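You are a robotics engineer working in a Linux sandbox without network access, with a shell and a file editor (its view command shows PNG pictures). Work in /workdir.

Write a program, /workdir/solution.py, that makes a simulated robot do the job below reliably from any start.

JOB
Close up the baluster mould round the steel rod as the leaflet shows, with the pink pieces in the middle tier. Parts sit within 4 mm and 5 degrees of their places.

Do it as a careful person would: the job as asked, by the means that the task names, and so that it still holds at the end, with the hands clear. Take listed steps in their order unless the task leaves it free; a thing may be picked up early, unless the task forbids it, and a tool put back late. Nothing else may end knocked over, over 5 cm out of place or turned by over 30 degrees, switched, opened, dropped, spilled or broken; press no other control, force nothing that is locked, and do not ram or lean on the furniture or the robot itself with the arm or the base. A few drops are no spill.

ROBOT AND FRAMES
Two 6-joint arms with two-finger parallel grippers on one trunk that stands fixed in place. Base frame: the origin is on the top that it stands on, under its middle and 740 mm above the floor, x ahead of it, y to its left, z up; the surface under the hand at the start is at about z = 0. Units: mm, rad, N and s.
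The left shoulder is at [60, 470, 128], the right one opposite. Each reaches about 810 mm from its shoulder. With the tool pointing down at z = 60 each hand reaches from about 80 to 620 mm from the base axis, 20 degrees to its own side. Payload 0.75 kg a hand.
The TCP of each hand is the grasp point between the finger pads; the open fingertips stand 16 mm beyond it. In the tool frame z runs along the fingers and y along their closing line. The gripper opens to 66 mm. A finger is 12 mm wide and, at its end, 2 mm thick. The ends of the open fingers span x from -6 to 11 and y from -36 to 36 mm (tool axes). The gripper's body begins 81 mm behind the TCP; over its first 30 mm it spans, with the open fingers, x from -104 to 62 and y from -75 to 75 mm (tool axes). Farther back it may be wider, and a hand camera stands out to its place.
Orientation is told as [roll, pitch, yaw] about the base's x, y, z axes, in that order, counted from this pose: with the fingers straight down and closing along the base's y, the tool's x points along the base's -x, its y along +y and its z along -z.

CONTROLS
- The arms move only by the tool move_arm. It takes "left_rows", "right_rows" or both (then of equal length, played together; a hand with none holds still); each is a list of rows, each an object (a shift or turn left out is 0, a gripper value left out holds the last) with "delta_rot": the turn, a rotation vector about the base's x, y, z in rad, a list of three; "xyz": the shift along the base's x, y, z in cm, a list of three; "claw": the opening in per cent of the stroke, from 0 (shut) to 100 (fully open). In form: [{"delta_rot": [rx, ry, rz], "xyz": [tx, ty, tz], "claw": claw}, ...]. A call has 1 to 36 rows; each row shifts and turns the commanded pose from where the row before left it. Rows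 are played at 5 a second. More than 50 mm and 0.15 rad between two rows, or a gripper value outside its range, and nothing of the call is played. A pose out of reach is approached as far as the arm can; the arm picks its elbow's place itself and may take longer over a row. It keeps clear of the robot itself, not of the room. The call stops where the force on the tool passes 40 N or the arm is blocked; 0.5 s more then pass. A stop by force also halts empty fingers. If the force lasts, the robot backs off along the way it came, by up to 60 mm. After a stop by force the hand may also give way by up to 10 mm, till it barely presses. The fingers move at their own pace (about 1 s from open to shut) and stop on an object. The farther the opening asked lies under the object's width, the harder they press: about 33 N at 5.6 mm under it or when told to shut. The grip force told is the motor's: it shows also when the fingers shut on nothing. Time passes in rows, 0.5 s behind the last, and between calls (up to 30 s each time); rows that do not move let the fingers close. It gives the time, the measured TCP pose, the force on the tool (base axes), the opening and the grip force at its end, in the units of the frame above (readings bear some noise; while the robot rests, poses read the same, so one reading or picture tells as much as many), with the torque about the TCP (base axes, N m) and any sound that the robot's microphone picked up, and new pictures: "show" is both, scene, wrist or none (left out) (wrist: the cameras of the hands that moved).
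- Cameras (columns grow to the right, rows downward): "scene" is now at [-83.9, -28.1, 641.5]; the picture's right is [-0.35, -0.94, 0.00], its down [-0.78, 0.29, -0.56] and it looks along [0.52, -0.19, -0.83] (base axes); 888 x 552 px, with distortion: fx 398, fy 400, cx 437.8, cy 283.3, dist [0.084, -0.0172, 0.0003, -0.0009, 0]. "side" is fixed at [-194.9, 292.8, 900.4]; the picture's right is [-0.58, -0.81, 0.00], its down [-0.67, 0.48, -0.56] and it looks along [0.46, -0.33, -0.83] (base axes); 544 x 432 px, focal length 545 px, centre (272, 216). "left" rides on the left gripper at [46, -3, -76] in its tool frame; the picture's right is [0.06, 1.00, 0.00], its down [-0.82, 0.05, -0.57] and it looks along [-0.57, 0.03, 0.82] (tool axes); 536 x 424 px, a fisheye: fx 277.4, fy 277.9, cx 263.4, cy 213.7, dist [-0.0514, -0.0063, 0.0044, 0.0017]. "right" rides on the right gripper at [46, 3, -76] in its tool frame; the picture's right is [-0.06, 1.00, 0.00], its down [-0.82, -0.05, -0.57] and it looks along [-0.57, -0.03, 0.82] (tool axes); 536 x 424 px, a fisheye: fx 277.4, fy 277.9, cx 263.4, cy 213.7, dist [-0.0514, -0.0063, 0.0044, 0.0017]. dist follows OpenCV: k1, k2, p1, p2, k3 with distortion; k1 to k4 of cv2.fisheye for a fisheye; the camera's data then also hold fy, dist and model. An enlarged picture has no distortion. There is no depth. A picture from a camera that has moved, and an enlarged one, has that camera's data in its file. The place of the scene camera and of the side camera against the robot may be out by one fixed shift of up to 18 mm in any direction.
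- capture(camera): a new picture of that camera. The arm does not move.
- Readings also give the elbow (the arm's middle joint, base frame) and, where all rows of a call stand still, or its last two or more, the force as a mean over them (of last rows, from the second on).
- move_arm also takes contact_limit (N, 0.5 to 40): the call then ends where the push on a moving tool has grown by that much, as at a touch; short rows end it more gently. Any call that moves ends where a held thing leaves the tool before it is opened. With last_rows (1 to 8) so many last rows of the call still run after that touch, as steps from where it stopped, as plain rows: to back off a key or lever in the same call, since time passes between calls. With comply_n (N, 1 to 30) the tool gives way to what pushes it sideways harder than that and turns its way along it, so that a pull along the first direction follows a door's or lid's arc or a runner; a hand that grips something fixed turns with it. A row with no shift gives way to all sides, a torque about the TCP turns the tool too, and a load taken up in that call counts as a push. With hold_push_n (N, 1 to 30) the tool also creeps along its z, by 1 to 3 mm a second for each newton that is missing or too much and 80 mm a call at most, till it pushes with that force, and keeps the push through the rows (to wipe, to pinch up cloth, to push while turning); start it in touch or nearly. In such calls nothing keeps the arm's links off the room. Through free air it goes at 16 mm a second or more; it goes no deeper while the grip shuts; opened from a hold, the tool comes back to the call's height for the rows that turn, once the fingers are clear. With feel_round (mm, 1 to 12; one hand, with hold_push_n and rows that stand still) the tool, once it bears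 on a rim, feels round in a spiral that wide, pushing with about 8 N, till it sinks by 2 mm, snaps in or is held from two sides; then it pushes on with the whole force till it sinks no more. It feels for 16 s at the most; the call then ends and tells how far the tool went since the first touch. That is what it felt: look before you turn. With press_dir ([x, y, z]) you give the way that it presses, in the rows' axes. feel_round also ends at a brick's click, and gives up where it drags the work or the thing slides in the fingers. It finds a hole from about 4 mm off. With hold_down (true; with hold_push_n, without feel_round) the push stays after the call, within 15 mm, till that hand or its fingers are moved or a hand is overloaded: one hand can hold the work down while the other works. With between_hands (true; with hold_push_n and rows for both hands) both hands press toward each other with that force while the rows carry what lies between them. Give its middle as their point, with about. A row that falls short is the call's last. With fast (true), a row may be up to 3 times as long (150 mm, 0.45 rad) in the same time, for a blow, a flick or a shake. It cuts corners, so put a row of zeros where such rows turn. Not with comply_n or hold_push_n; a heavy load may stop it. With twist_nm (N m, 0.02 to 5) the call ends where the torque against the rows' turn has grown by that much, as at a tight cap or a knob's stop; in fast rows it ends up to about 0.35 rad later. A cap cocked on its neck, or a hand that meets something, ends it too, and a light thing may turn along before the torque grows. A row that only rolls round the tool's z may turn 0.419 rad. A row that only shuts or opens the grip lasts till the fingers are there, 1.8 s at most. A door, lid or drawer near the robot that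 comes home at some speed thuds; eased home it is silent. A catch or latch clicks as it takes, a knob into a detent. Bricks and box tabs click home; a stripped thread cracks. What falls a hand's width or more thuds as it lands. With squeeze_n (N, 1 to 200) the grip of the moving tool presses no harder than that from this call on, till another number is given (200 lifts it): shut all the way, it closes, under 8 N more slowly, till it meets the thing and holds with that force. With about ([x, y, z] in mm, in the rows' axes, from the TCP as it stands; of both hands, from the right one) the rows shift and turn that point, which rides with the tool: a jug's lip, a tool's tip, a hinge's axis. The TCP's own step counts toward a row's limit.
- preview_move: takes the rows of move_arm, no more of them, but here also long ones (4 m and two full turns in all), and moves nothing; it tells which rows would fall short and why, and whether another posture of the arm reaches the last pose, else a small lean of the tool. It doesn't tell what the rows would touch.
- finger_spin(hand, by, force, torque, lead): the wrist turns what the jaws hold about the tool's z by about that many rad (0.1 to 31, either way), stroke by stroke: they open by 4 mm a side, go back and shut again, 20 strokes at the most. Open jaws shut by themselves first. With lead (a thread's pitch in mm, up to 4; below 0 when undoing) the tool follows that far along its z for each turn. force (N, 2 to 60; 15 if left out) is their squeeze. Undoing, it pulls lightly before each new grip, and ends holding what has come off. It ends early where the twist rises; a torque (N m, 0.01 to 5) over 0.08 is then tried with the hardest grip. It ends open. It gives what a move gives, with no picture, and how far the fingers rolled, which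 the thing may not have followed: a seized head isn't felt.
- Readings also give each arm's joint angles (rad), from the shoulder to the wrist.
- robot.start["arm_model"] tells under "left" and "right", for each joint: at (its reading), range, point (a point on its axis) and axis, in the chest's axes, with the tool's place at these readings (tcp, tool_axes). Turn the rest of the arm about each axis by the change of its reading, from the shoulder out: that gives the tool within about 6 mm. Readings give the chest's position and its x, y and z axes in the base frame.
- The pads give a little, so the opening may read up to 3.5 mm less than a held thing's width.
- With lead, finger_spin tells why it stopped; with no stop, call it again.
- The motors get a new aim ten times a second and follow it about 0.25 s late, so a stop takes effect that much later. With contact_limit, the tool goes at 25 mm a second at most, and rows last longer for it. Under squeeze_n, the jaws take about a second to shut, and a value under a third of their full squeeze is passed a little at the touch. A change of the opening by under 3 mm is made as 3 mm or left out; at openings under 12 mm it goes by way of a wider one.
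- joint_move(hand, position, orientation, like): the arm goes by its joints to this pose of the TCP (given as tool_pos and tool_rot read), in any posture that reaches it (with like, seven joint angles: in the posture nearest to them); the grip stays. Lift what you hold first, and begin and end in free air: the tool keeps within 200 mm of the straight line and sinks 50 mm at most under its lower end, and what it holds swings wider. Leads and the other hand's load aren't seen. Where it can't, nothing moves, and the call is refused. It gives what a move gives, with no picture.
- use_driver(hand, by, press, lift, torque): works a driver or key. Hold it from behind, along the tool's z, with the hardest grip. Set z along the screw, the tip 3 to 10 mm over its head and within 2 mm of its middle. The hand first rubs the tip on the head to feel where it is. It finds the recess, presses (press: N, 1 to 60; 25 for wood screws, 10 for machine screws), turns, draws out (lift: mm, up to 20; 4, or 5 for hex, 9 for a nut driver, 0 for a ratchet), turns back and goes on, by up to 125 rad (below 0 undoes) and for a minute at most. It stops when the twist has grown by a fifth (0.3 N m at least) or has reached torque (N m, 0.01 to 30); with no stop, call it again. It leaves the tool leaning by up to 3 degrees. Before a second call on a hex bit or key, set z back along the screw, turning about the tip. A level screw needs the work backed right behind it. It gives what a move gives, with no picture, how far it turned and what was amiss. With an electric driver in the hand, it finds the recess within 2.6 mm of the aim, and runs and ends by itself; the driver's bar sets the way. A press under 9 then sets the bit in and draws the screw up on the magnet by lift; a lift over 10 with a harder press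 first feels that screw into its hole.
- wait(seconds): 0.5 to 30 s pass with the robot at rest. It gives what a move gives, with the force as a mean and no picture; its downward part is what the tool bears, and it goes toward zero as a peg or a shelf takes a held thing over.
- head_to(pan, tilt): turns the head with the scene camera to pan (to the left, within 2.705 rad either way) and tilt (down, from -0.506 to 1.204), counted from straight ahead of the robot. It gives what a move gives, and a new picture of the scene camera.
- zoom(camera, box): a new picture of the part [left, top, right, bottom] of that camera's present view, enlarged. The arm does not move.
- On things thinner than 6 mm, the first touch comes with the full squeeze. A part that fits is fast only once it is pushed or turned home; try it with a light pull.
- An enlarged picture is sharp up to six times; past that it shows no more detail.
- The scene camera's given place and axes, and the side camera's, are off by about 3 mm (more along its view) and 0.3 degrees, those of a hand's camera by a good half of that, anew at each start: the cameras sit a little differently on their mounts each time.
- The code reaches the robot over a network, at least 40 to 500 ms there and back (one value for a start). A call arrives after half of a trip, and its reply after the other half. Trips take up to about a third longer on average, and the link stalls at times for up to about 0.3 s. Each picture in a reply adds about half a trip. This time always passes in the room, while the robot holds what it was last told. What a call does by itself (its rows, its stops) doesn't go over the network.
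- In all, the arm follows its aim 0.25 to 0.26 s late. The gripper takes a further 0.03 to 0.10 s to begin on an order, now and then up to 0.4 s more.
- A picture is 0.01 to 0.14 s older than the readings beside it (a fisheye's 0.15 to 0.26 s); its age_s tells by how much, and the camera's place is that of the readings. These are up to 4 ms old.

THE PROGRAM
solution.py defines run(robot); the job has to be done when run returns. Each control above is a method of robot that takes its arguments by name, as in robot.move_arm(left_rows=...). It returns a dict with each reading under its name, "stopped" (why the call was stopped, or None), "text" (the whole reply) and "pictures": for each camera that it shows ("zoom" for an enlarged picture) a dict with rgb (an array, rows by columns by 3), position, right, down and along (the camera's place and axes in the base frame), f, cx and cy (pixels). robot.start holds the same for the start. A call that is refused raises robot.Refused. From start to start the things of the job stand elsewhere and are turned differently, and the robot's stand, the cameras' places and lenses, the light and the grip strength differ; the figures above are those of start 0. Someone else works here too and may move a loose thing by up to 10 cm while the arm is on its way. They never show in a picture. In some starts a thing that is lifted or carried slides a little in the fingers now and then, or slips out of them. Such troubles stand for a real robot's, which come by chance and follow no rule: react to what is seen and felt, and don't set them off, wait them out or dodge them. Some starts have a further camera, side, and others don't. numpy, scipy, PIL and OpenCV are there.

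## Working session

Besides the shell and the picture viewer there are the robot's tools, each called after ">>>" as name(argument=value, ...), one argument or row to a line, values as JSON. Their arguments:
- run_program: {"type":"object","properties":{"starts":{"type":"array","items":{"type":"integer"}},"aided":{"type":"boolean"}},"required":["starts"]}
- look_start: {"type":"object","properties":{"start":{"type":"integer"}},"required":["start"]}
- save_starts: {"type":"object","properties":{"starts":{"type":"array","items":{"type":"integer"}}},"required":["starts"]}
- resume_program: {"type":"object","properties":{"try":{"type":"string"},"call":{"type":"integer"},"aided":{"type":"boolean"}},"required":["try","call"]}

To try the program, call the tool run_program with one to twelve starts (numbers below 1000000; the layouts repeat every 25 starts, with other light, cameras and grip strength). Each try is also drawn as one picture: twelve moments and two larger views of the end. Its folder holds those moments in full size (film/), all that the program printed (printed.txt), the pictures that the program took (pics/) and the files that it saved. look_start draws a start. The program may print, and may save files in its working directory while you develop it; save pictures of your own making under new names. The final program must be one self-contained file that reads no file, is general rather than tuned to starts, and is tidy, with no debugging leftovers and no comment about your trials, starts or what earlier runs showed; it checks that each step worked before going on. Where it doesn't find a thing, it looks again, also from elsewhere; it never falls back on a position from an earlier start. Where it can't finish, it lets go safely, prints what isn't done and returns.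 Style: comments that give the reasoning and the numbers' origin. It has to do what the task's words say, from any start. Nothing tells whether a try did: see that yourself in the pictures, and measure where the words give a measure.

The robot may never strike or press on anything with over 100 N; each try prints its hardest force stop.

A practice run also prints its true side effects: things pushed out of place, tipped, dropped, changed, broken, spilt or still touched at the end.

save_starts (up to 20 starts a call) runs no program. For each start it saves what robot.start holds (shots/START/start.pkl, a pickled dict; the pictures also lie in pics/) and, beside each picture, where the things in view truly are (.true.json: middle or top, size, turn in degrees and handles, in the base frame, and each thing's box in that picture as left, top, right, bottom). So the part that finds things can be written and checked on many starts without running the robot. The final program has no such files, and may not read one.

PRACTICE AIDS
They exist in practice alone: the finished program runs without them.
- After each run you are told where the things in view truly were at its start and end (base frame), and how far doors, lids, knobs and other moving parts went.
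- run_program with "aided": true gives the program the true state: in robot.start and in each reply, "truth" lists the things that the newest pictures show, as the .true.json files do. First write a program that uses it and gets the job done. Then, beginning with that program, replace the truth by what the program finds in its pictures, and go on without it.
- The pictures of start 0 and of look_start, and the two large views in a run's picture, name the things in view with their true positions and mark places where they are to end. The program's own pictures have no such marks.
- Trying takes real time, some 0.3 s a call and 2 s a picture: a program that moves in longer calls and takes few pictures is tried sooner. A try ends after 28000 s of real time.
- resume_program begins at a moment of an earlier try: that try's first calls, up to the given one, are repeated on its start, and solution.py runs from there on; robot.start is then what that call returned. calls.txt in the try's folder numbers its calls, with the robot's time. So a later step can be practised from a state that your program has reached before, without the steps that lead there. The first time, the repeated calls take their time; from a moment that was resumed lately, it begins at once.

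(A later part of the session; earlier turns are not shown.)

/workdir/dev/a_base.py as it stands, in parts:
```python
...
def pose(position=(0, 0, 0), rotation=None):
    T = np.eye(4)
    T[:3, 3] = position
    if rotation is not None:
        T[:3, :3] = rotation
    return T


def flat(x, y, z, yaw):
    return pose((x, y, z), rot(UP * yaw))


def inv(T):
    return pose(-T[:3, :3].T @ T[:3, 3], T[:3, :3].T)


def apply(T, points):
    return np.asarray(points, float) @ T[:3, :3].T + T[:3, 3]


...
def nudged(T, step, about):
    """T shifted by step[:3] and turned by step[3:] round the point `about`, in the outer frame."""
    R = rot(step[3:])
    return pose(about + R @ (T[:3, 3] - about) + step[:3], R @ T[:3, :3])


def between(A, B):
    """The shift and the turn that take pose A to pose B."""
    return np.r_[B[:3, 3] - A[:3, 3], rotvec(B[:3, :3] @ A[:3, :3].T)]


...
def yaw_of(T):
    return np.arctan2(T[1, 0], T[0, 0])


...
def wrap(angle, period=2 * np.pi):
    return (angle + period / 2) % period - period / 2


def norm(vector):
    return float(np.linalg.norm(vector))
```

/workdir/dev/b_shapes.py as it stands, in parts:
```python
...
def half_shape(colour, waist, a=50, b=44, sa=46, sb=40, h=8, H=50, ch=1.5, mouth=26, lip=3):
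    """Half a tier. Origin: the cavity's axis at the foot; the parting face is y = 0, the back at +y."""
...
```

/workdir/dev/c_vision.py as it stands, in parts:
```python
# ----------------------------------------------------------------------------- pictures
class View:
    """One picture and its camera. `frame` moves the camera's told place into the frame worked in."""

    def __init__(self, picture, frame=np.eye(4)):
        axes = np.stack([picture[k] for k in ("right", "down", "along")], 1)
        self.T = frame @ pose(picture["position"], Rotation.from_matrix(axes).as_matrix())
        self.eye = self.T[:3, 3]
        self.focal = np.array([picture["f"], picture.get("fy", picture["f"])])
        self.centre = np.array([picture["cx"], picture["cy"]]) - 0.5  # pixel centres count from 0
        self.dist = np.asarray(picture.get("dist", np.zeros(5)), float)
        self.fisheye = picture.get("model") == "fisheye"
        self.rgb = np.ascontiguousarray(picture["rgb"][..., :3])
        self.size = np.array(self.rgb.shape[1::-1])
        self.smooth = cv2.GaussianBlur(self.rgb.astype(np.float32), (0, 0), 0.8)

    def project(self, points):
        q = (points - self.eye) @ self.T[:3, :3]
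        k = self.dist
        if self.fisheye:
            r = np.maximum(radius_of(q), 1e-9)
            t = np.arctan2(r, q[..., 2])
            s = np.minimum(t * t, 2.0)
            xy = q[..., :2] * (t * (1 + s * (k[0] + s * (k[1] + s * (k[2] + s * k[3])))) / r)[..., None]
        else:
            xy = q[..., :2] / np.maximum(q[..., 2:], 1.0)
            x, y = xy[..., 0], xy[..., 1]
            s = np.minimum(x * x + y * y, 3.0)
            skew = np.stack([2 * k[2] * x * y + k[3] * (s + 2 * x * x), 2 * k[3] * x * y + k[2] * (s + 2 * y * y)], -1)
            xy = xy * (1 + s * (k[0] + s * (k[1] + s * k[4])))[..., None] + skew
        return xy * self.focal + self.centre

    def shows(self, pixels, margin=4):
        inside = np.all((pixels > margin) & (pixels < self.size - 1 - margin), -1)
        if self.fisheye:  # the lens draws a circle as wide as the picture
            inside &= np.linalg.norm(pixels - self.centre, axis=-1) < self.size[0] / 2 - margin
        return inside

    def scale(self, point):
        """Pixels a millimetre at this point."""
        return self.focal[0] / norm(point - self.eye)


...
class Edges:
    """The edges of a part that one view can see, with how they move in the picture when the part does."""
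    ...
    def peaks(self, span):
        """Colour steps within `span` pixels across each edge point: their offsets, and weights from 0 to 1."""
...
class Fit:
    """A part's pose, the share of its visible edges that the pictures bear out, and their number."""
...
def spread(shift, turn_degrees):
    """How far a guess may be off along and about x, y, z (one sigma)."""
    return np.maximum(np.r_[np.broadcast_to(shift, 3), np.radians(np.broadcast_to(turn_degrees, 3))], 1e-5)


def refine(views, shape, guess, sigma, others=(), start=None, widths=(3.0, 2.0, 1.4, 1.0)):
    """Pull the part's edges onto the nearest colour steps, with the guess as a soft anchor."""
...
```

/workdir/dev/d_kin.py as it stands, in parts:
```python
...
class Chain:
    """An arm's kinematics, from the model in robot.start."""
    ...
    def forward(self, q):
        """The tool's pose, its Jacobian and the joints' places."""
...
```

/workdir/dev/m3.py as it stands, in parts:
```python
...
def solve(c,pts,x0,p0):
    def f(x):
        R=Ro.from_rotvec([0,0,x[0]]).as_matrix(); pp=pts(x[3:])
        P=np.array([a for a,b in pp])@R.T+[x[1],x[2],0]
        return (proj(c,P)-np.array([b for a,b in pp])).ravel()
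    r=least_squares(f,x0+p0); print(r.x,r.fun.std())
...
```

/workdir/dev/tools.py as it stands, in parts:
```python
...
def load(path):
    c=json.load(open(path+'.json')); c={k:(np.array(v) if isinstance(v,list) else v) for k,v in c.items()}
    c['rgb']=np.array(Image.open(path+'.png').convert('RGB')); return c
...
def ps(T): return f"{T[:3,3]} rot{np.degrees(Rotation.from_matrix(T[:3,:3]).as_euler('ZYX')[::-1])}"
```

View /workdir/v/a.png

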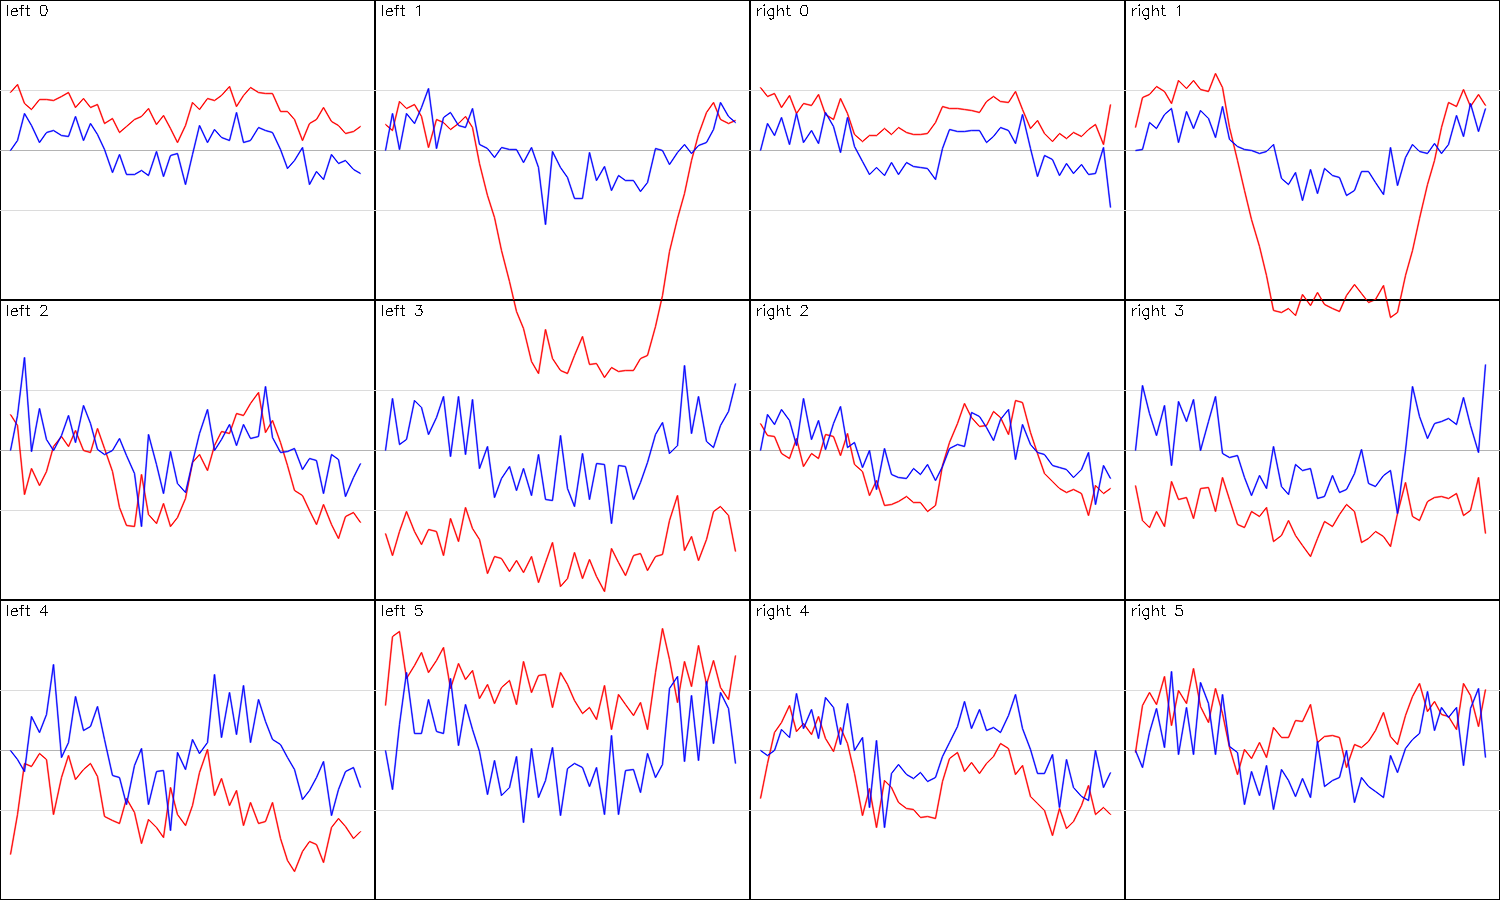

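```bash
cd /workdir; cat > dev/m6.py <<'E'
exec(open('/workdir/dev/tools.py').read())
import pickle
np.set_printoptions(precision=1)
L=pickle.load(open('runs/005_start8/log.pkl','rb'))
side='right'
ch=Chain(L['start'],side); mv=[m for m in L['mv'] if m[0]==side][:-1]
for m in mv[3:13]+mv[28:38]:
    T,J,_=ch.forward(m[2]); Tc=ch.forward(m[1])[0]; qr=np.array(m[3][side+'_joint angles'])[ch.live]
    tau=J.T@np.r_[np.array(m[3][side+'_ft_force'])/1000,m[3][side+'_torque']]
    print('lag',between(T,Tc)*[1,1,1,1e3,1e3,1e3],'qlag',(m[1]-qr)*1e3,'fk-rd',between(T,ch.forward(qr)[0])*[1,1,1,1e3,1e3,1e3],'F',m[3][side+'_ft_force'])
E
python3 dev/m6.py
```

```text
lag [ -1.3   0.4  -4.8 -17.3   6.5   3.8] qlag [ 5.4  9.7  1.2 -8.5  4.1  6.8] fk-rd [-0.1  0.4  0.2 -0.9 -1.2  1.4] F [1.0, -0.4, 4.7]
lag [ -2.1   0.3  -4.4 -19.7   7.5   3.3] qlag [  8.4   9.7  -1.8 -12.5   9.1  11.8] fk-rd [ 0.   0.2 -0.   0.6 -1.  -0.3] F [-0.2, -0.3, 5.0]
lag [ -1.9   0.3  -4.1 -12.5   7.1   4.5] qlag [ 6.4  7.7  2.2 -7.5  4.1  5.8] fk-rd [ 0.1  0.4  0.3  2.5 -0.1  0.3] F [-0.7, -1.6, 2.3]
lag [ -1.4   1.1  -4.3 -15.4   7.8   2.2] qlag [ 9.4 10.7 -2.8 -9.5  5.1 10.8] fk-rd [ 0.5 -0.1 -0.2  0.6  0.7 -1.4] F [1.0, 0.1, 4.0]
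lag [ -1.5   0.8  -4.4 -14.6   6.3   3.1] qlag [ 7.4 10.7 -0.8 -8.5  3.1  7.8] fk-rd [-0.1  0.1  0.2  0.8 -0.1 -0.3] F [0.5, 0.0, 4.3]
lag [ -2.    0.6  -5.  -19.8   8.8   1.8] qlag [ 10.4  11.7  -1.8 -10.5   7.1  12.8] fk-rd [ 0.6 -0.3 -0.1 -0.1 -1.1 -2.2] F [1.2, -0.1, 5.1]
lag [ -1.7   0.1  -5.2 -15.4   8.6   1.7] qlag [ 6.4  9.7  2.2 -5.5  3.1  6.8] fk-rd [ 0.3 -0.1 -0.3 -0.5 -0.8 -1.1] F [-0.4, 0.2, 3.9]
lag [ -1.1   0.2  -4.9 -13.3   5.7   2.5] qlag [ 5.4  9.7  3.2 -7.5  1.1  4.8] fk-rd [ 0.3  0.4  0.4  2.3 -0.7 -0.9] F [-1.7, -1.2, 2.7]
lag [ -1.8   0.6  -5.3 -19.1   7.8   3.3] qlag [ 8.4 12.7  0.2 -9.5  4.1  9.8] fk-rd [ 0.3  0.2  0.3  0.4 -1.2 -0.2] F [0.0, 0.4, 3.9]
lag [ -1.9   0.3  -5.1 -14.1   9.    2.2] qlag [ 6.4  8.7  2.2 -4.5  2.1  5.8] fk-rd [ 0.2  0.  -0.8 -1.   0.8 -1. ] F [-1.1, -1.1, 3.2]
lag [ -3.   -2.    7.2   8.1 -22.6   5.7] qlag [  6.4 -27.3   7.2 -12.5  -2.9   2.8] fk-rd [-0.3  0.3 -0.2  0.9  1.2  0.5] F [10.6, 10.0, 1.5]
lag [ -2.8  -1.5   7.    8.2 -22.3  10.1] qlag [  6.4 -23.3   4.2 -10.5   0.1  -2.2] fk-rd [-0.1  0.2  0.1  2.1 -0.7 -0.3] F [11.2, 10.5, 0.9]
lag [ -1.9  -1.1   6.8   8.5 -22.8   6. ] qlag [  5.4 -23.3   4.2 -10.5  -2.9   1.8] fk-rd [-0.   0.4 -0.1  0.5 -0.6  1.3] F [6.1, 7.2, -1.2]
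lag [ -2.2  -1.7   6.9   4.9 -26.2   9.7] qlag [  8.4 -24.3   5.2 -15.5  -1.9  -0.2] fk-rd [ 0.3  0.2  0.3  0.9 -0.5 -1. ] F [12.0, 9.6, 2.6]
lag [ -3.2  -2.1   6.6   3.9 -23.9   9.8] qlag [  8.4 -26.3   7.2 -15.5  -1.9   0.8] fk-rd [-0.2  0.3 -0.1 -0.1  1.4 -0. ] F [10.2, 9.6, 1.6]
lag [ -3.2  -2.2   6.7   3.9 -21.4   7.8] qlag [  9.4 -26.3   6.2 -14.5  -0.9   3.8] fk-rd [ 0.2 -0.2 -0.2 -0.9  2.1 -0.4] F [10.2, 9.0, -0.3]
lag [ -2.3  -1.7   6.7   4.  -21.6   4.6] qlag [  9.4 -24.3   4.2 -14.5  -0.9   5.8] fk-rd [ 0.6 -0.1 -0.2 -0.8  1.1 -1.7] F [11.0, 10.5, 0.7]
lag [ -3.1  -2.2   6.8   5.7 -27.1   9.2] qlag [ 10.4 -27.3   7.2 -16.5  -2.9   0.8] fk-rd [ 0.1 -0.2 -0.   0.7  0.2 -2.4] F [9.2, 9.0, -1.1]
lag [ -3.   -2.2   6.8   8.2 -22.2   6.9] qlag [  8.4 -27.3   7.2 -10.5  -0.9   2.8] fk-rd [ 0.7 -0.3 -0.3  0.5 -1.2 -0.5] F [9.4, 9.1, 0.8]
lag [ -0.7  -0.5   6.7  14.  -19.6  -3.1] qlag [  5.4 -22.3   3.2  -5.5  -7.9   7.8] fk-rd [ 0.6 -0.3 -0.4 -0.8  0.2  0.1] F [4.1, 5.0, -3.5]
```

```bash
cd /workdir; cat > dev/m7.py <<'E'
exec(open('/workdir/dev/tools.py').read())
np.set_printoptions(precision=0)
import collections
for cam in('scene','left','right'):
  S=collections.defaultdict(list)
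  for i in range(13):
    c=load(f'shots/{i}/pics/000_{cam}'); rgb=c['rgb'].astype(np.float32)
    hs=cv2.cvtColor(c['rgb'],cv2.COLOR_RGB2HSV)
    h,w=rgb.shape[:2]
    g=rgb[(hs[...,1]<70)&(hs[...,2]>65)&(hs[...,2]<150)]; med=np.median(g,0); S['table'].append(med)
    hsv=cv2.cvtColor(cv2.blur(rgb,(3,3))/med*100,cv2.COLOR_RGB2HSV)
    for t in json.load(open(f'shots/{i}/pics/000_{cam}.true.json'))['things']:
        l,tp,r,b=[int(x) for x in t['box']]; n=t['name'].split()[0]
        if n in('leaflet','steel','drying') or l<0 or tp<0 or r>=w or b>=h: continue
        p=hsv[tp:b,l:r].reshape(-1,3)
        if len(p)<200: continue
        k=p[:,2] if n=='white' else p[:,1]*p[:,2]
        p=p[k>np.percentile(k,80)]; p[:,0]=(p[:,0]+60)%360-60; S[n].append(np.median(p,0)*[1,100,1])
  for n,v in S.items(): print(cam,n,np.percentile(v,[3,50,97],axis=0).T.round().astype(int).tolist())
E
python3 dev/m7.py
```

```text
Traceback (most recent call last):
  File "/workdir/dev/m7.py", line 13, in <module>
    l,tp,r,b=[int(x) for x in t['box']]; n=t['name'].split()[0]
                              ~^^^^^^^
KeyError: 'box'
```

```bash
cd /workdir; sed -i "s/        l,tp,r,b=\[int/        if 'box' not in t: continue\n        l,tp,r,b=[int/" dev/m7.py; python3 dev/m7.py
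```

```text
scene table [[88, 97, 112], [79, 88, 105], [74, 84, 102]]
scene white [[24, 108, 208], [0, 2, 4], [153, 206, 229]]
scene blue [[215, 216, 217], [46, 48, 51], [112, 128, 138]]
scene pink [[-4, -1, 1], [26, 27, 31], [157, 196, 208]]
scene green [[131, 134, 137], [35, 36, 38], [94, 99, 109]]
scene pouring [[20, 21, 21], [74, 78, 79], [113, 123, 131]]
scene rod [[22, 23, 23], [48, 51, 55], [74, 95, 103]]
left table [[77, 86, 111], [68, 79, 102], [63, 76, 99]]
left white [[35, 130, 223], [1, 2, 4], [171, 217, 249]]
left pink [[-3, 0, 2], [27, 28, 30], [125, 206, 227]]
left rod [[22, 23, 23], [49, 51, 55], [85, 112, 124]]
left green [[132, 133, 134], [26, 33, 36], [104, 111, 117]]
left blue [[216, 216, 216], [45, 45, 45], [105, 105, 105]]
right table [[82, 96, 111], [78, 86, 100], [75, 82, 93]]
right pink [[-2, 0, 149], [11, 30, 52], [30, 168, 207]]
right white [[8, 28, 143], [1, 3, 6], [142, 184, 218]]
right green [[126, 131, 134], [28, 35, 37], [89, 97, 101]]
right pouring [[19, 20, 21], [67, 77, 80], [102, 113, 129]]
right rod [[20, 21, 22], [38, 50, 54], [56, 87, 91]]
right blue [[216, 218, 220], [30, 38, 50], [105, 115, 120]]
```

```bash
cd /workdir; python3 - <<'E'
s=open('dev/c_vision.py').read()
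s=s.replace('''class View:
    """One picture and its camera. `frame` moves the camera's told place into the frame worked in."""

    def __init__(self, picture, frame=np.eye(4)):
''','''# Hue (degrees), saturation and value of each paint, in a picture scaled so that the table is grey at 1.
PAINTS = {
    "white": ((-60, 300), (0, 0.13), (1.35, 9)),
    "pink": ((-14, 11), (0.17, 0.6), (0.7, 9)),
    "orange": ((8, 29), (0.63, 1), (0.4, 9)),
    "brown": ((13, 31), (0.33, 0.63), (0.4, 1.5)),
    "yellow": ((32, 58), (0.3, 1), (0.6, 9)),
    "green": ((100, 160), (0.14, 1), (0.3, 9)),
    "blue": ((198, 238), (0.18, 1), (0.3, 9)),
    "steel": ((-60, 300), (0, 0.3), (0.55, 9)),
    "dark": ((-60, 300), (0, 0.3), (0, 0.55)),
}


def table_grey(rgb):
    """The table fills most of a wide picture, so the middle of the dull pixels gives the camera's cast."""
    hsv = cv2.cvtColor(np.ascontiguousarray(rgb[..., :3]), cv2.COLOR_RGB2HSV)
    return np.median(rgb[(hsv[..., 1] < 70) & (hsv[..., 2] > 58) & (hsv[..., 2] < 150)][:, :3], 0)


class View:
    """One picture and its camera. `frame` moves the camera's told place into the frame worked in."""

    def __init__(self, picture, frame=np.eye(4), grey=(96, 88, 84)):
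''')
s=s.replace('''(0, 0), 0.8)

''','''(0, 0), 0.8)
        self.hsv = cv2.cvtColor(self.smooth / np.float32(grey), cv2.COLOR_RGB2HSV)
        self.hsv[..., 0] = (self.hsv[..., 0] + 60) % 360 - 60
        self.gaps = {}

    def paint(self, colour):
        low, high = np.array(PAINTS[colour], float).T
        return cv2.inRange(self.hsv, low, high) > 0

    def edge_gaps(self, colour):
        """For each of 8 directions, every pixel's distance from the nearest such edge that borders this paint."""
        if colour not in self.gaps:
            dx, dy = (cv2.Sobel(self.smooth, cv2.CV_32F, *d) for d in ((1, 0), (0, 1)))
            channel = (dx * dx + dy * dy).argmax(-1)[..., None]
            dx, dy = (np.take_along_axis(d, channel, -1)[..., 0] for d in (dx, dy))
            edges = cv2.Canny(dx.astype(np.int16), dy.astype(np.int16), 12, 24, L2gradient=True) > 0
            painted = cv2.morphologyEx(self.paint(colour).astype(np.uint8), cv2.MORPH_OPEN, np.ones((2, 2)))
            edges &= cv2.dilate(painted, np.ones((9, 9))) > 0
            angle = np.arctan2(dy, dx)
            kinds = [edges & (abs(wrap(angle - k * np.pi / 8, np.pi)) < 0.35) for k in range(8)]
            self.gaps[colour] = np.stack([cv2.distanceTransform((~e).astype(np.uint8), cv2.DIST_L2, 3) for e in kinds])
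        return self.gaps[colour]

''',1)
s=s.replace('''    def scale(self, point):''','''    def rays(self, pixels):
        K = np.array([[self.focal[0], 0, self.centre[0]], [0, self.focal[1], self.centre[1]], [0, 0, 1]])
        undo = cv2.fisheye.undistortPoints if self.fisheye else cv2.undistortPoints
        xy = undo(np.asarray(pixels, float).reshape(-1, 1, 2), K, self.dist)[:, 0]
        return np.c_[xy, np.ones(len(xy))] @ self.T[:3, :3].T

    def on_level(self, pixels, z):
        rays = self.rays(pixels)
        return self.eye + rays * (z - self.eye[2]) / np.minimum(rays[:, 2:], -1e-3)

    def scale(self, point):''')
s+='''def search(view, shape, guess, sigma, others=(), pivot=None):
    """Find the part round a rough guess: an annealed swarm of poses on the edge maps, then `refine`.

    The guess's turn is uncertain about `pivot`, which for a hand's camera is the hand and not the part.
    """
    about = apply(guess, shape.middle)
    edges = Edges(view, shape, guess, others, about)
    if len(edges.pixels) < 12:
        return Fit(guess, 0.0, 0)
    rng = np.random.default_rng(len(edges.pixels))
    some = rng.permutation(len(edges.pixels))[:160]
    pixels, motion = edges.pixels[some], edges.motion[some].reshape(-1, 6)
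    kind = np.round(np.arctan2(edges.normal[some, 1], edges.normal[some, 0]) * 8 / np.pi).astype(int) % 8
    gaps = view.edge_gaps(shape.colour)
    root = np.diag(sigma)
    if pivot is not None:
        root[:3, 3:] = np.cross(root[3:, 3:].T, about - pivot).T
    # Stir the swarm by equal amounts in the picture, whichever way the pose changes.
    stiffness = root.T @ motion.T @ motion @ root / len(pixels)

    def merit(swarm, width):
        at = pixels + (swarm @ root.T @ motion.T).reshape(len(swarm), -1, 2)
        u, v = np.moveaxis(np.clip(np.round(at), 0, view.size - 1).astype(int), -1, 0)
        return (1 / (1 + (gaps[kind, v, u] / width) ** 2)).mean(1) - 0.004 * (swarm ** 2).sum(1)

    swarm = rng.normal(size=(4000, 6)) * 1.2
    swarm[0] = 0
    first = np.clip(0.3 * np.sqrt(np.trace(stiffness)), 3, 14)
    widths = np.geomspace(first, 1.8, 9)
    score = merit(swarm, first)
    tribes = []
    while len(tribes) < 6 and score.max() > -9:
        tribes.append(swarm[score.argmax()])
        apart = swarm - tribes[-1]
        score[np.einsum("ni,ij,nj->n", apart, stiffness, apart) < (1.5 * first) ** 2] = -10
    found = []
    for leader in tribes:
        kin = leader[None]
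        for width in widths:
            stir = np.linalg.cholesky(np.linalg.inv(stiffness / (0.55 * width) ** 2 + 4 * np.eye(6)))
            kin = np.r_[kin, kin[rng.integers(len(kin), size=300)] + rng.normal(size=(300, 6)) @ stir.T]
            score = merit(kin, width)
            kin = kin[np.argsort(-score)[:10]]
        found.append((score.max(), kin[0]))
    found.sort(key=lambda f: -f[0])
    loose = np.sqrt((root ** 2).sum(1))
    fits = [refine([view], shape, guess, loose, others, nudged(guess, root @ step, about), (4, 3, 2, 1.4, 1))
            for _, step in found[:3]]
    return max(fits, key=lambda fit: fit.support)


'''
open('dev/c_vision.py','w').write(s)
E
cat > dev/m8.py <<'E'
exec(open('/workdir/dev/tools.py').read())
import pickle
mk={'white':lambda **k:half_shape('white',**{'waist':17,**k}),'pink':lambda **k:half_shape('pink',**{'waist':34,**k}),'blue':frame_shape,'green':plate_shape,'pouring':spout_shape,'base':base_shape}
obs=[]
for d,st in [('003_start4',4),('005_start8',8),('005_start11',11),('005_start12',12),('005_start5',5)]:
    tr=json.load(open(f'shots/{st}/pics/000_scene.true.json'))['things']
    tr=[t for t in tr if t['name'].split()[0] in mk]
    b={4:(321,0),8:(311,59),11:(322,7),12:(312,50),5:(329,2)}[st]
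    tr.append({'name':'base','centre':[*b,20],'yaw':-90})
    for f in sorted(glob.glob(f'runs/{d}/pics/*zoom.png')):
        c=load(f[:-4]); cam='scene' if c['position'][2]<700 else 'side'
        g=table_grey(load(f'runs/{d}/pics/000_{cam}')['rgb']); v=View(c,grey=g)
        dd=[norm(v.project(np.array(t['centre'],float))-v.size/2) for t in tr]; t=tr[int(np.argmin(dd))]
        if min(dd)>90: continue
        n=t['name'].split()[0]; T=flat(*t['centre'][:2],0,np.radians(t['yaw']))
        if n in('white','pink'): T=T@pose((0,-22,0))
        t0=time.time(); r=search(v,mk[n](),T,spread((9,9,6),(.4,.4,3 if n=='base' else 1)))
        obs.append(dict(st=st,cam=cam,n=n,f=f[:-4],g=g,T=r.T,T0=T,sup=r.support))
    for cam in('scene','side'):
        o=[x for x in obs if x['st']==st and x['cam']==cam]
        if not o: continue
        D=np.array([between(x['T0'],x['T'])[:3] for x in o]); print(st,cam,np.median(D,0),' '.join(f"{x['n'][:2]}{x['sup']:.2f}/{norm(e-np.median(D,0)):.0f}" for x,e in zip(o,D)),round(time.time()-t0,2))
pickle.dump(obs,open('v/obs.pkl','wb'))
E
python3 dev/m8.py
```

```text
4 scene [ -2.58 -11.81   0.03] wh0.80/1 wh0.77/1 bl0.85/3 pi0.81/1 pi0.87/2 bl0.80/3 wh0.77/1 wh0.88/1 gr0.83/4 po0.91/1 ba0.76/0 0.25
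4 side [-3.61 -5.65 -0.99] wh0.88/2 wh0.86/4 bl0.38/1 pi0.85/0 pi0.89/4 bl0.88/4 wh0.92/3 wh0.93/1 gr0.56/7 po0.47/3 ba0.57/10 0.25
8 scene [-7.27  9.28 -8.75] wh0.84/1 wh0.85/1 bl0.85/2 pi0.77/0 pi0.89/1 bl0.80/3 wh0.72/1 wh0.88/1 gr0.82/3 po0.84/2 ba0.79/13 0.24
8 side [-4.95  5.88 -6.23] bl0.86/5 pi0.83/1 pi0.83/2 bl0.41/4 gr0.84/4 po0.34/5 ba0.86/12 0.24
11 scene [ 0.79  6.15 -2.13] wh0.83/1 wh0.83/1 bl0.81/3 pi0.86/2 pi0.83/1 bl0.79/2 wh0.81/1 wh0.85/2 gr0.80/3 po0.86/3 ba0.77/7 0.23
11 side [ 2.92 11.61 -6.01] bl0.85/3 pi0.87/4 pi0.69/6 bl0.53/4 gr0.50/1 po0.92/3 ba0.89/5 0.23
12 scene [-11.55   0.23   0.05] wh0.76/1 wh0.82/1 bl0.82/1 pi0.77/0 pi0.85/1 bl0.80/2 wh0.81/1 wh0.83/2 gr0.73/2 po0.61/4 ba0.80/9 0.19
12 side [-12.98  10.3   -8.93] bl0.63/2 pi0.82/8 pi0.21/26 bl0.54/2 gr0.82/6 po0.90/5 0.19
5 scene [4.28 0.43 2.67] wh0.78/1 wh0.81/1 bl0.77/4 pi0.77/2 pi0.77/0 bl0.81/6 wh0.75/1 wh0.74/2 gr0.77/7 po0.55/2 ba0.76/9 0.25
5 side [15.1   5.27 -1.11] bl0.52/2 pi0.79/5 pi0.71/8 bl0.59/2 gr0.69/3 po0.93/5 ba0.87/7 0.25
```

```bash
cd /workdir; cat > dev/m9.py <<'E'
exec(open('/workdir/dev/tools.py').read())
import pickle,inspect
from scipy.spatial import cKDTree
obs=pickle.load(open('v/obs.pkl','rb'))
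def defaults(f): return {k:float(p.default) for k,p in inspect.signature(f).parameters.items() if p.default is not inspect._empty}
P={'half':{**defaults(half_shape),'ww':17.,'wp':34.},'blue':defaults(frame_shape),'green':defaults(plate_shape),'pouring':defaults(spout_shape),'base':defaults(base_shape)}
for g in P.values():
    for k in g: g[k]+=0.0137
P0={g:dict(v) for g,v in P.items()}
def make(n,p):
    if n in('white','pink'):
        q={k:v for k,v in p.items() if k not in('ww','wp')}; return half_shape(n,p['ww' if n=='white' else 'wp'],**q)
    return {'blue':frame_shape,'green':plate_shape,'pouring':spout_shape,'base':base_shape}[n](**p)
grp=lambda n:'half' if n in('white','pink') else n
cams={}; objs={}
for o in obs:
    o['c']=load(o['f']); o['v']=View(o['c'],grey=o['g']); o['Tv']=o['v'].T.copy()
    cams.setdefault((o['st'],o['cam']),np.eye(4)); o['key']=(o['st'],o['n'],tuple(o['T0'][:2,3].round()))
    objs.setdefault(o['key'],dict(T=o['T0'].copy(),T0=o['T0']))
for k in cams:
    oo=[o for o in obs if (o['st'],o['cam'])==k and o['sup']>.7 and o['n']!='base']
    A=np.array([o['T'][:3,3] for o in oo]);B=np.array([o['T0'][:3,3] for o in oo])
    R=Rotation.align_vectors(np.r_[B-B.mean(0),300*np.eye(3)],np.r_[A-A.mean(0),300*np.eye(3)])[0].as_matrix(); cams[k]=pose(B.mean(0)-R@A.mean(0),R)
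for o in obs:
    if o['n']=='base' and o['cam']=='scene':
        T=cams[(o['st'],'scene')]@o['T']; objs[o['key']]['T']=flat(T[0,3],T[1,3],0,yaw_of(T))
idx={}; n=0
for k in cams: idx['c',k]=n; n+=6
for k in objs: idx['o',k]=n; n+=3
for g in P:
    for k in P[g]: idx['p',g,k]=n; n+=1
for it,width in enumerate([6,5,4,3,3,2,2,1.5,1.2,1,1,1]):
    H=np.zeros((n,n)); b=np.zeros(n); sup={}
    sh={m:make(m,P[grp(m)]) for m in set(o['n'] for o in obs)}
    ds={m:{k:make(m,{**P[grp(m)],k:P[grp(m)][k]+1e-4}) for k in P[grp(m)]} for m in sh}
    for o in obs:
        v=o['v']; ck=(o['st'],o['cam']); v.T=cams[ck]@o['Tv']; v.eye=v.T[:3,3]; T=objs[o['key']]['T']; S=sh[o['n']]
        e=Edges(v,S,T,[],T[:3,3]); off,st=e.peaks(int(3*width)+1); lk=st*np.exp(-.5*(off/width)**2); bi=lk.argmax(1); r=np.arange(len(bi)); w=lk[r,bi]/1.5**2; d=off[r,bi]
        sup.setdefault(o['n'],[]).append(lk.max(1).mean())
        J=np.zeros((len(d),n)); i=idx['o',o['key']]; J[:,i:i+3]=e.across[:,[0,1,5]]
        W=apply(T,e.local); i=idx['c',ck]; J[:,i:i+3]=-e.across[:,:3]; J[:,i+3:i+6]=-np.cross(W,e.across[:,:3])
        eye=apply(inv(T),v.eye); base=S.edges(eye)[0]; ii=cKDTree(base).query(e.local)[1]
        for k,S2 in ds[o['n']].items():
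            b2=S2.edges(eye)[0]
            if len(b2)==len(base): J[:,idx['p',grp(o['n']),k]]=np.sum((((b2-base)[ii]/1e-4)@T[:3,:3].T)*e.across[:,:3],1)
        H+=J.T@(J*w[:,None]); b+=J.T@(w*d)
    for k,ob in objs.items():
        if k[1]=='base': continue
        c=np.array([0,22 if k[1] in('white','pink') else 0,0]); i=idx['o',k]; arm=ob['T'][:3,:3]@c
        A=np.array([[1,0,-arm[1]],[0,1,arm[0]],[0,0,1]]); r=np.r_[(apply(ob['T0'],c)-apply(ob['T'],c))[:2],wrap(yaw_of(ob['T0'])-yaw_of(ob['T']))]; w=1/np.array([.3,.3,.005])**2
        H[i:i+3,i:i+3]+=A.T@(A*w[:,None]); b[i:i+3]+=A.T@(w*r)
    for g in P:
        for k in P[g]:
            i=idx['p',g,k]; w=1/2**2 if (g,k) not in[('half','H')] else 1e3; H[i,i]+=w; b[i]+=w*(P0[g][k]-P[g][k])
    x=np.linalg.solve(H+1e-6*np.eye(n),b)
    for k in cams: i=idx['c',k]; cams[k]=nudged(cams[k],x[i:i+6],np.zeros(3))
    for k,ob in objs.items(): i=idx['o',k]; ob['T']=nudged(ob['T'],np.r_[x[i:i+2],0,0,0,x[i+2]],ob['T'][:3,3])
    for g in P:
        for k in P[g]: P[g][k]+=x[idx['p',g,k]]
sd=np.sqrt(np.diag(np.linalg.inv(H+1e-6*np.eye(n))))
for g in P: print(g,' '.join(f"{k}={v:.2f}({sd[idx['p',g,k]]:.2f})" for k,v in P[g].items()))
print({k:np.round(np.percentile(v,[0,50]),2) for k,v in sup.items()})
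for k in cams: print(k,ps(cams[k]))
for k,ob in objs.items():
    if k[1]=='base': print(k[0],ps(ob['T']))
E={}
for o in obs:
    if o['cam']!='scene': continue
    T=objs[o['key']]['T']; S=sh[o['n']]; f=refine([o['v']],S,T,spread(10,5)); d=between(T,f.T); dm=apply(f.T,S.middle)-apply(T,S.middle)
    ray=T[:3,3]-o['v'].eye; E.setdefault(o['n'],[]).append(np.r_[dm@ray/norm(ray),np.degrees(d[3:])])
for k,v in E.items(): print(k,'depth,rot mean',np.mean(v,0),'sd',np.std(v,0))
E
python3 dev/m9.py
```

```text
half a=50.03(0.01) b=43.87(0.01) sa=46.04(0.01) sb=39.86(0.01) h=7.99(0.01) H=50.00(0.02) ch=1.51(0.01) mouth=25.82(0.01) lip=4.08(0.07) ww=17.02(0.03) wp=33.98(0.04)
blue a=56.74(0.02) b=50.75(0.02) L=81.75(0.03) w=10.79(0.02) H=14.41(0.03) pa=46.97(0.02) pb=40.93(0.02)
green a=56.75(0.02) b=50.74(0.02) L=81.83(0.04) w=10.85(0.03) H=19.43(0.04) hole=15.85(0.03) recess=8.73(0.11)
pouring top=25.99(0.02) H=37.93(0.06) foot=23.00(0.04) neck=9.90(0.10) inner=22.89(0.02) bore=12.29(0.10) ledge=12.09(0.15) plug=13.78(0.10)
base a=65.77(0.02) b=59.78(0.02) low=8.24(0.09) H=36.80(0.07) pa=47.02(0.02) pb=40.93(0.02) floor=29.92(0.08) hole=4.39(0.06)
{'white': array([0.77, 0.85]), 'blue': array([0.39, 0.89]), 'pink': array([0.2 , 0.84]), 'green': array([0.52, 0.84]), 'pouring': array([0.35, 0.95]), 'base': array([0.63, 0.93])}
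(4, 'scene') [ 2.65 12.47  0.19] rot[ 0.    0.21 -0.13]
(4, 'side') [ 5.11  8.92 -0.9 ] rot[-0.07  0.09 -0.07]
(8, 'scene') [ 7.57 -9.17  6.86] rot[ 0.2  -0.03 -0.04]
(8, 'side') [ 5.63 -7.36  5.46] rot[0.15 0.12 0.17]
(11, 'scene') [ 0.17 -8.44  1.42] rot[ 0.09 -0.    0.32]
(11, 'side') [ -1.47 -11.46   2.23] rot[-0.02 -0.01  0.  ]
(12, 'scene') [12.05 -0.35 -1.92] rot[0.39 0.07 0.02]
(12, 'side') [14.42 -7.42  2.08] rot[ 0.   -0.13 -0.07]
(5, 'scene') [-3.94 -0.91 -3.37] rot[-0.22 -0.15  0.05]
(5, 'side') [-13.69  -4.02  -3.39] rot[-0.24  0.18  0.06]
4 [319.96  -0.07   0.  ] rot[  0.     0.   -90.03]
8 [319.85  49.97   0.  ] rot[  0.     0.   -89.99]
11 [319.99  -0.22   0.  ] rot[  0.     0.   -90.02]
12 [320.01  49.9    0.  ] rot[  0.     0.   -90.02]
5 [319.87  -0.34   0.  ] rot[  0.     0.   -90.03]
white depth,rot mean [0.02 0.01 0.01 0.01] sd [0.28 0.02 0.03 0.02]
blue depth,rot mean [-0.08  0.05  0.04 -0.  ] sd [0.43 0.16 0.07 0.04]
pink depth,rot mean [ 0.17 -0.01  0.01 -0.01] sd [0.25 0.08 0.04 0.06]
green depth,rot mean [ 0.11  0.05 -0.05  0.03] sd [0.52 0.08 0.07 0.05]
pouring depth,rot mean [-0.03 -0.01 -0.01  0.16] sd [0.29 0.02 0.01 0.35]
base depth,rot mean [-0.15 -0.08  0.03 -0.02] sd [0.24 0.07 0.03 0.03]
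```

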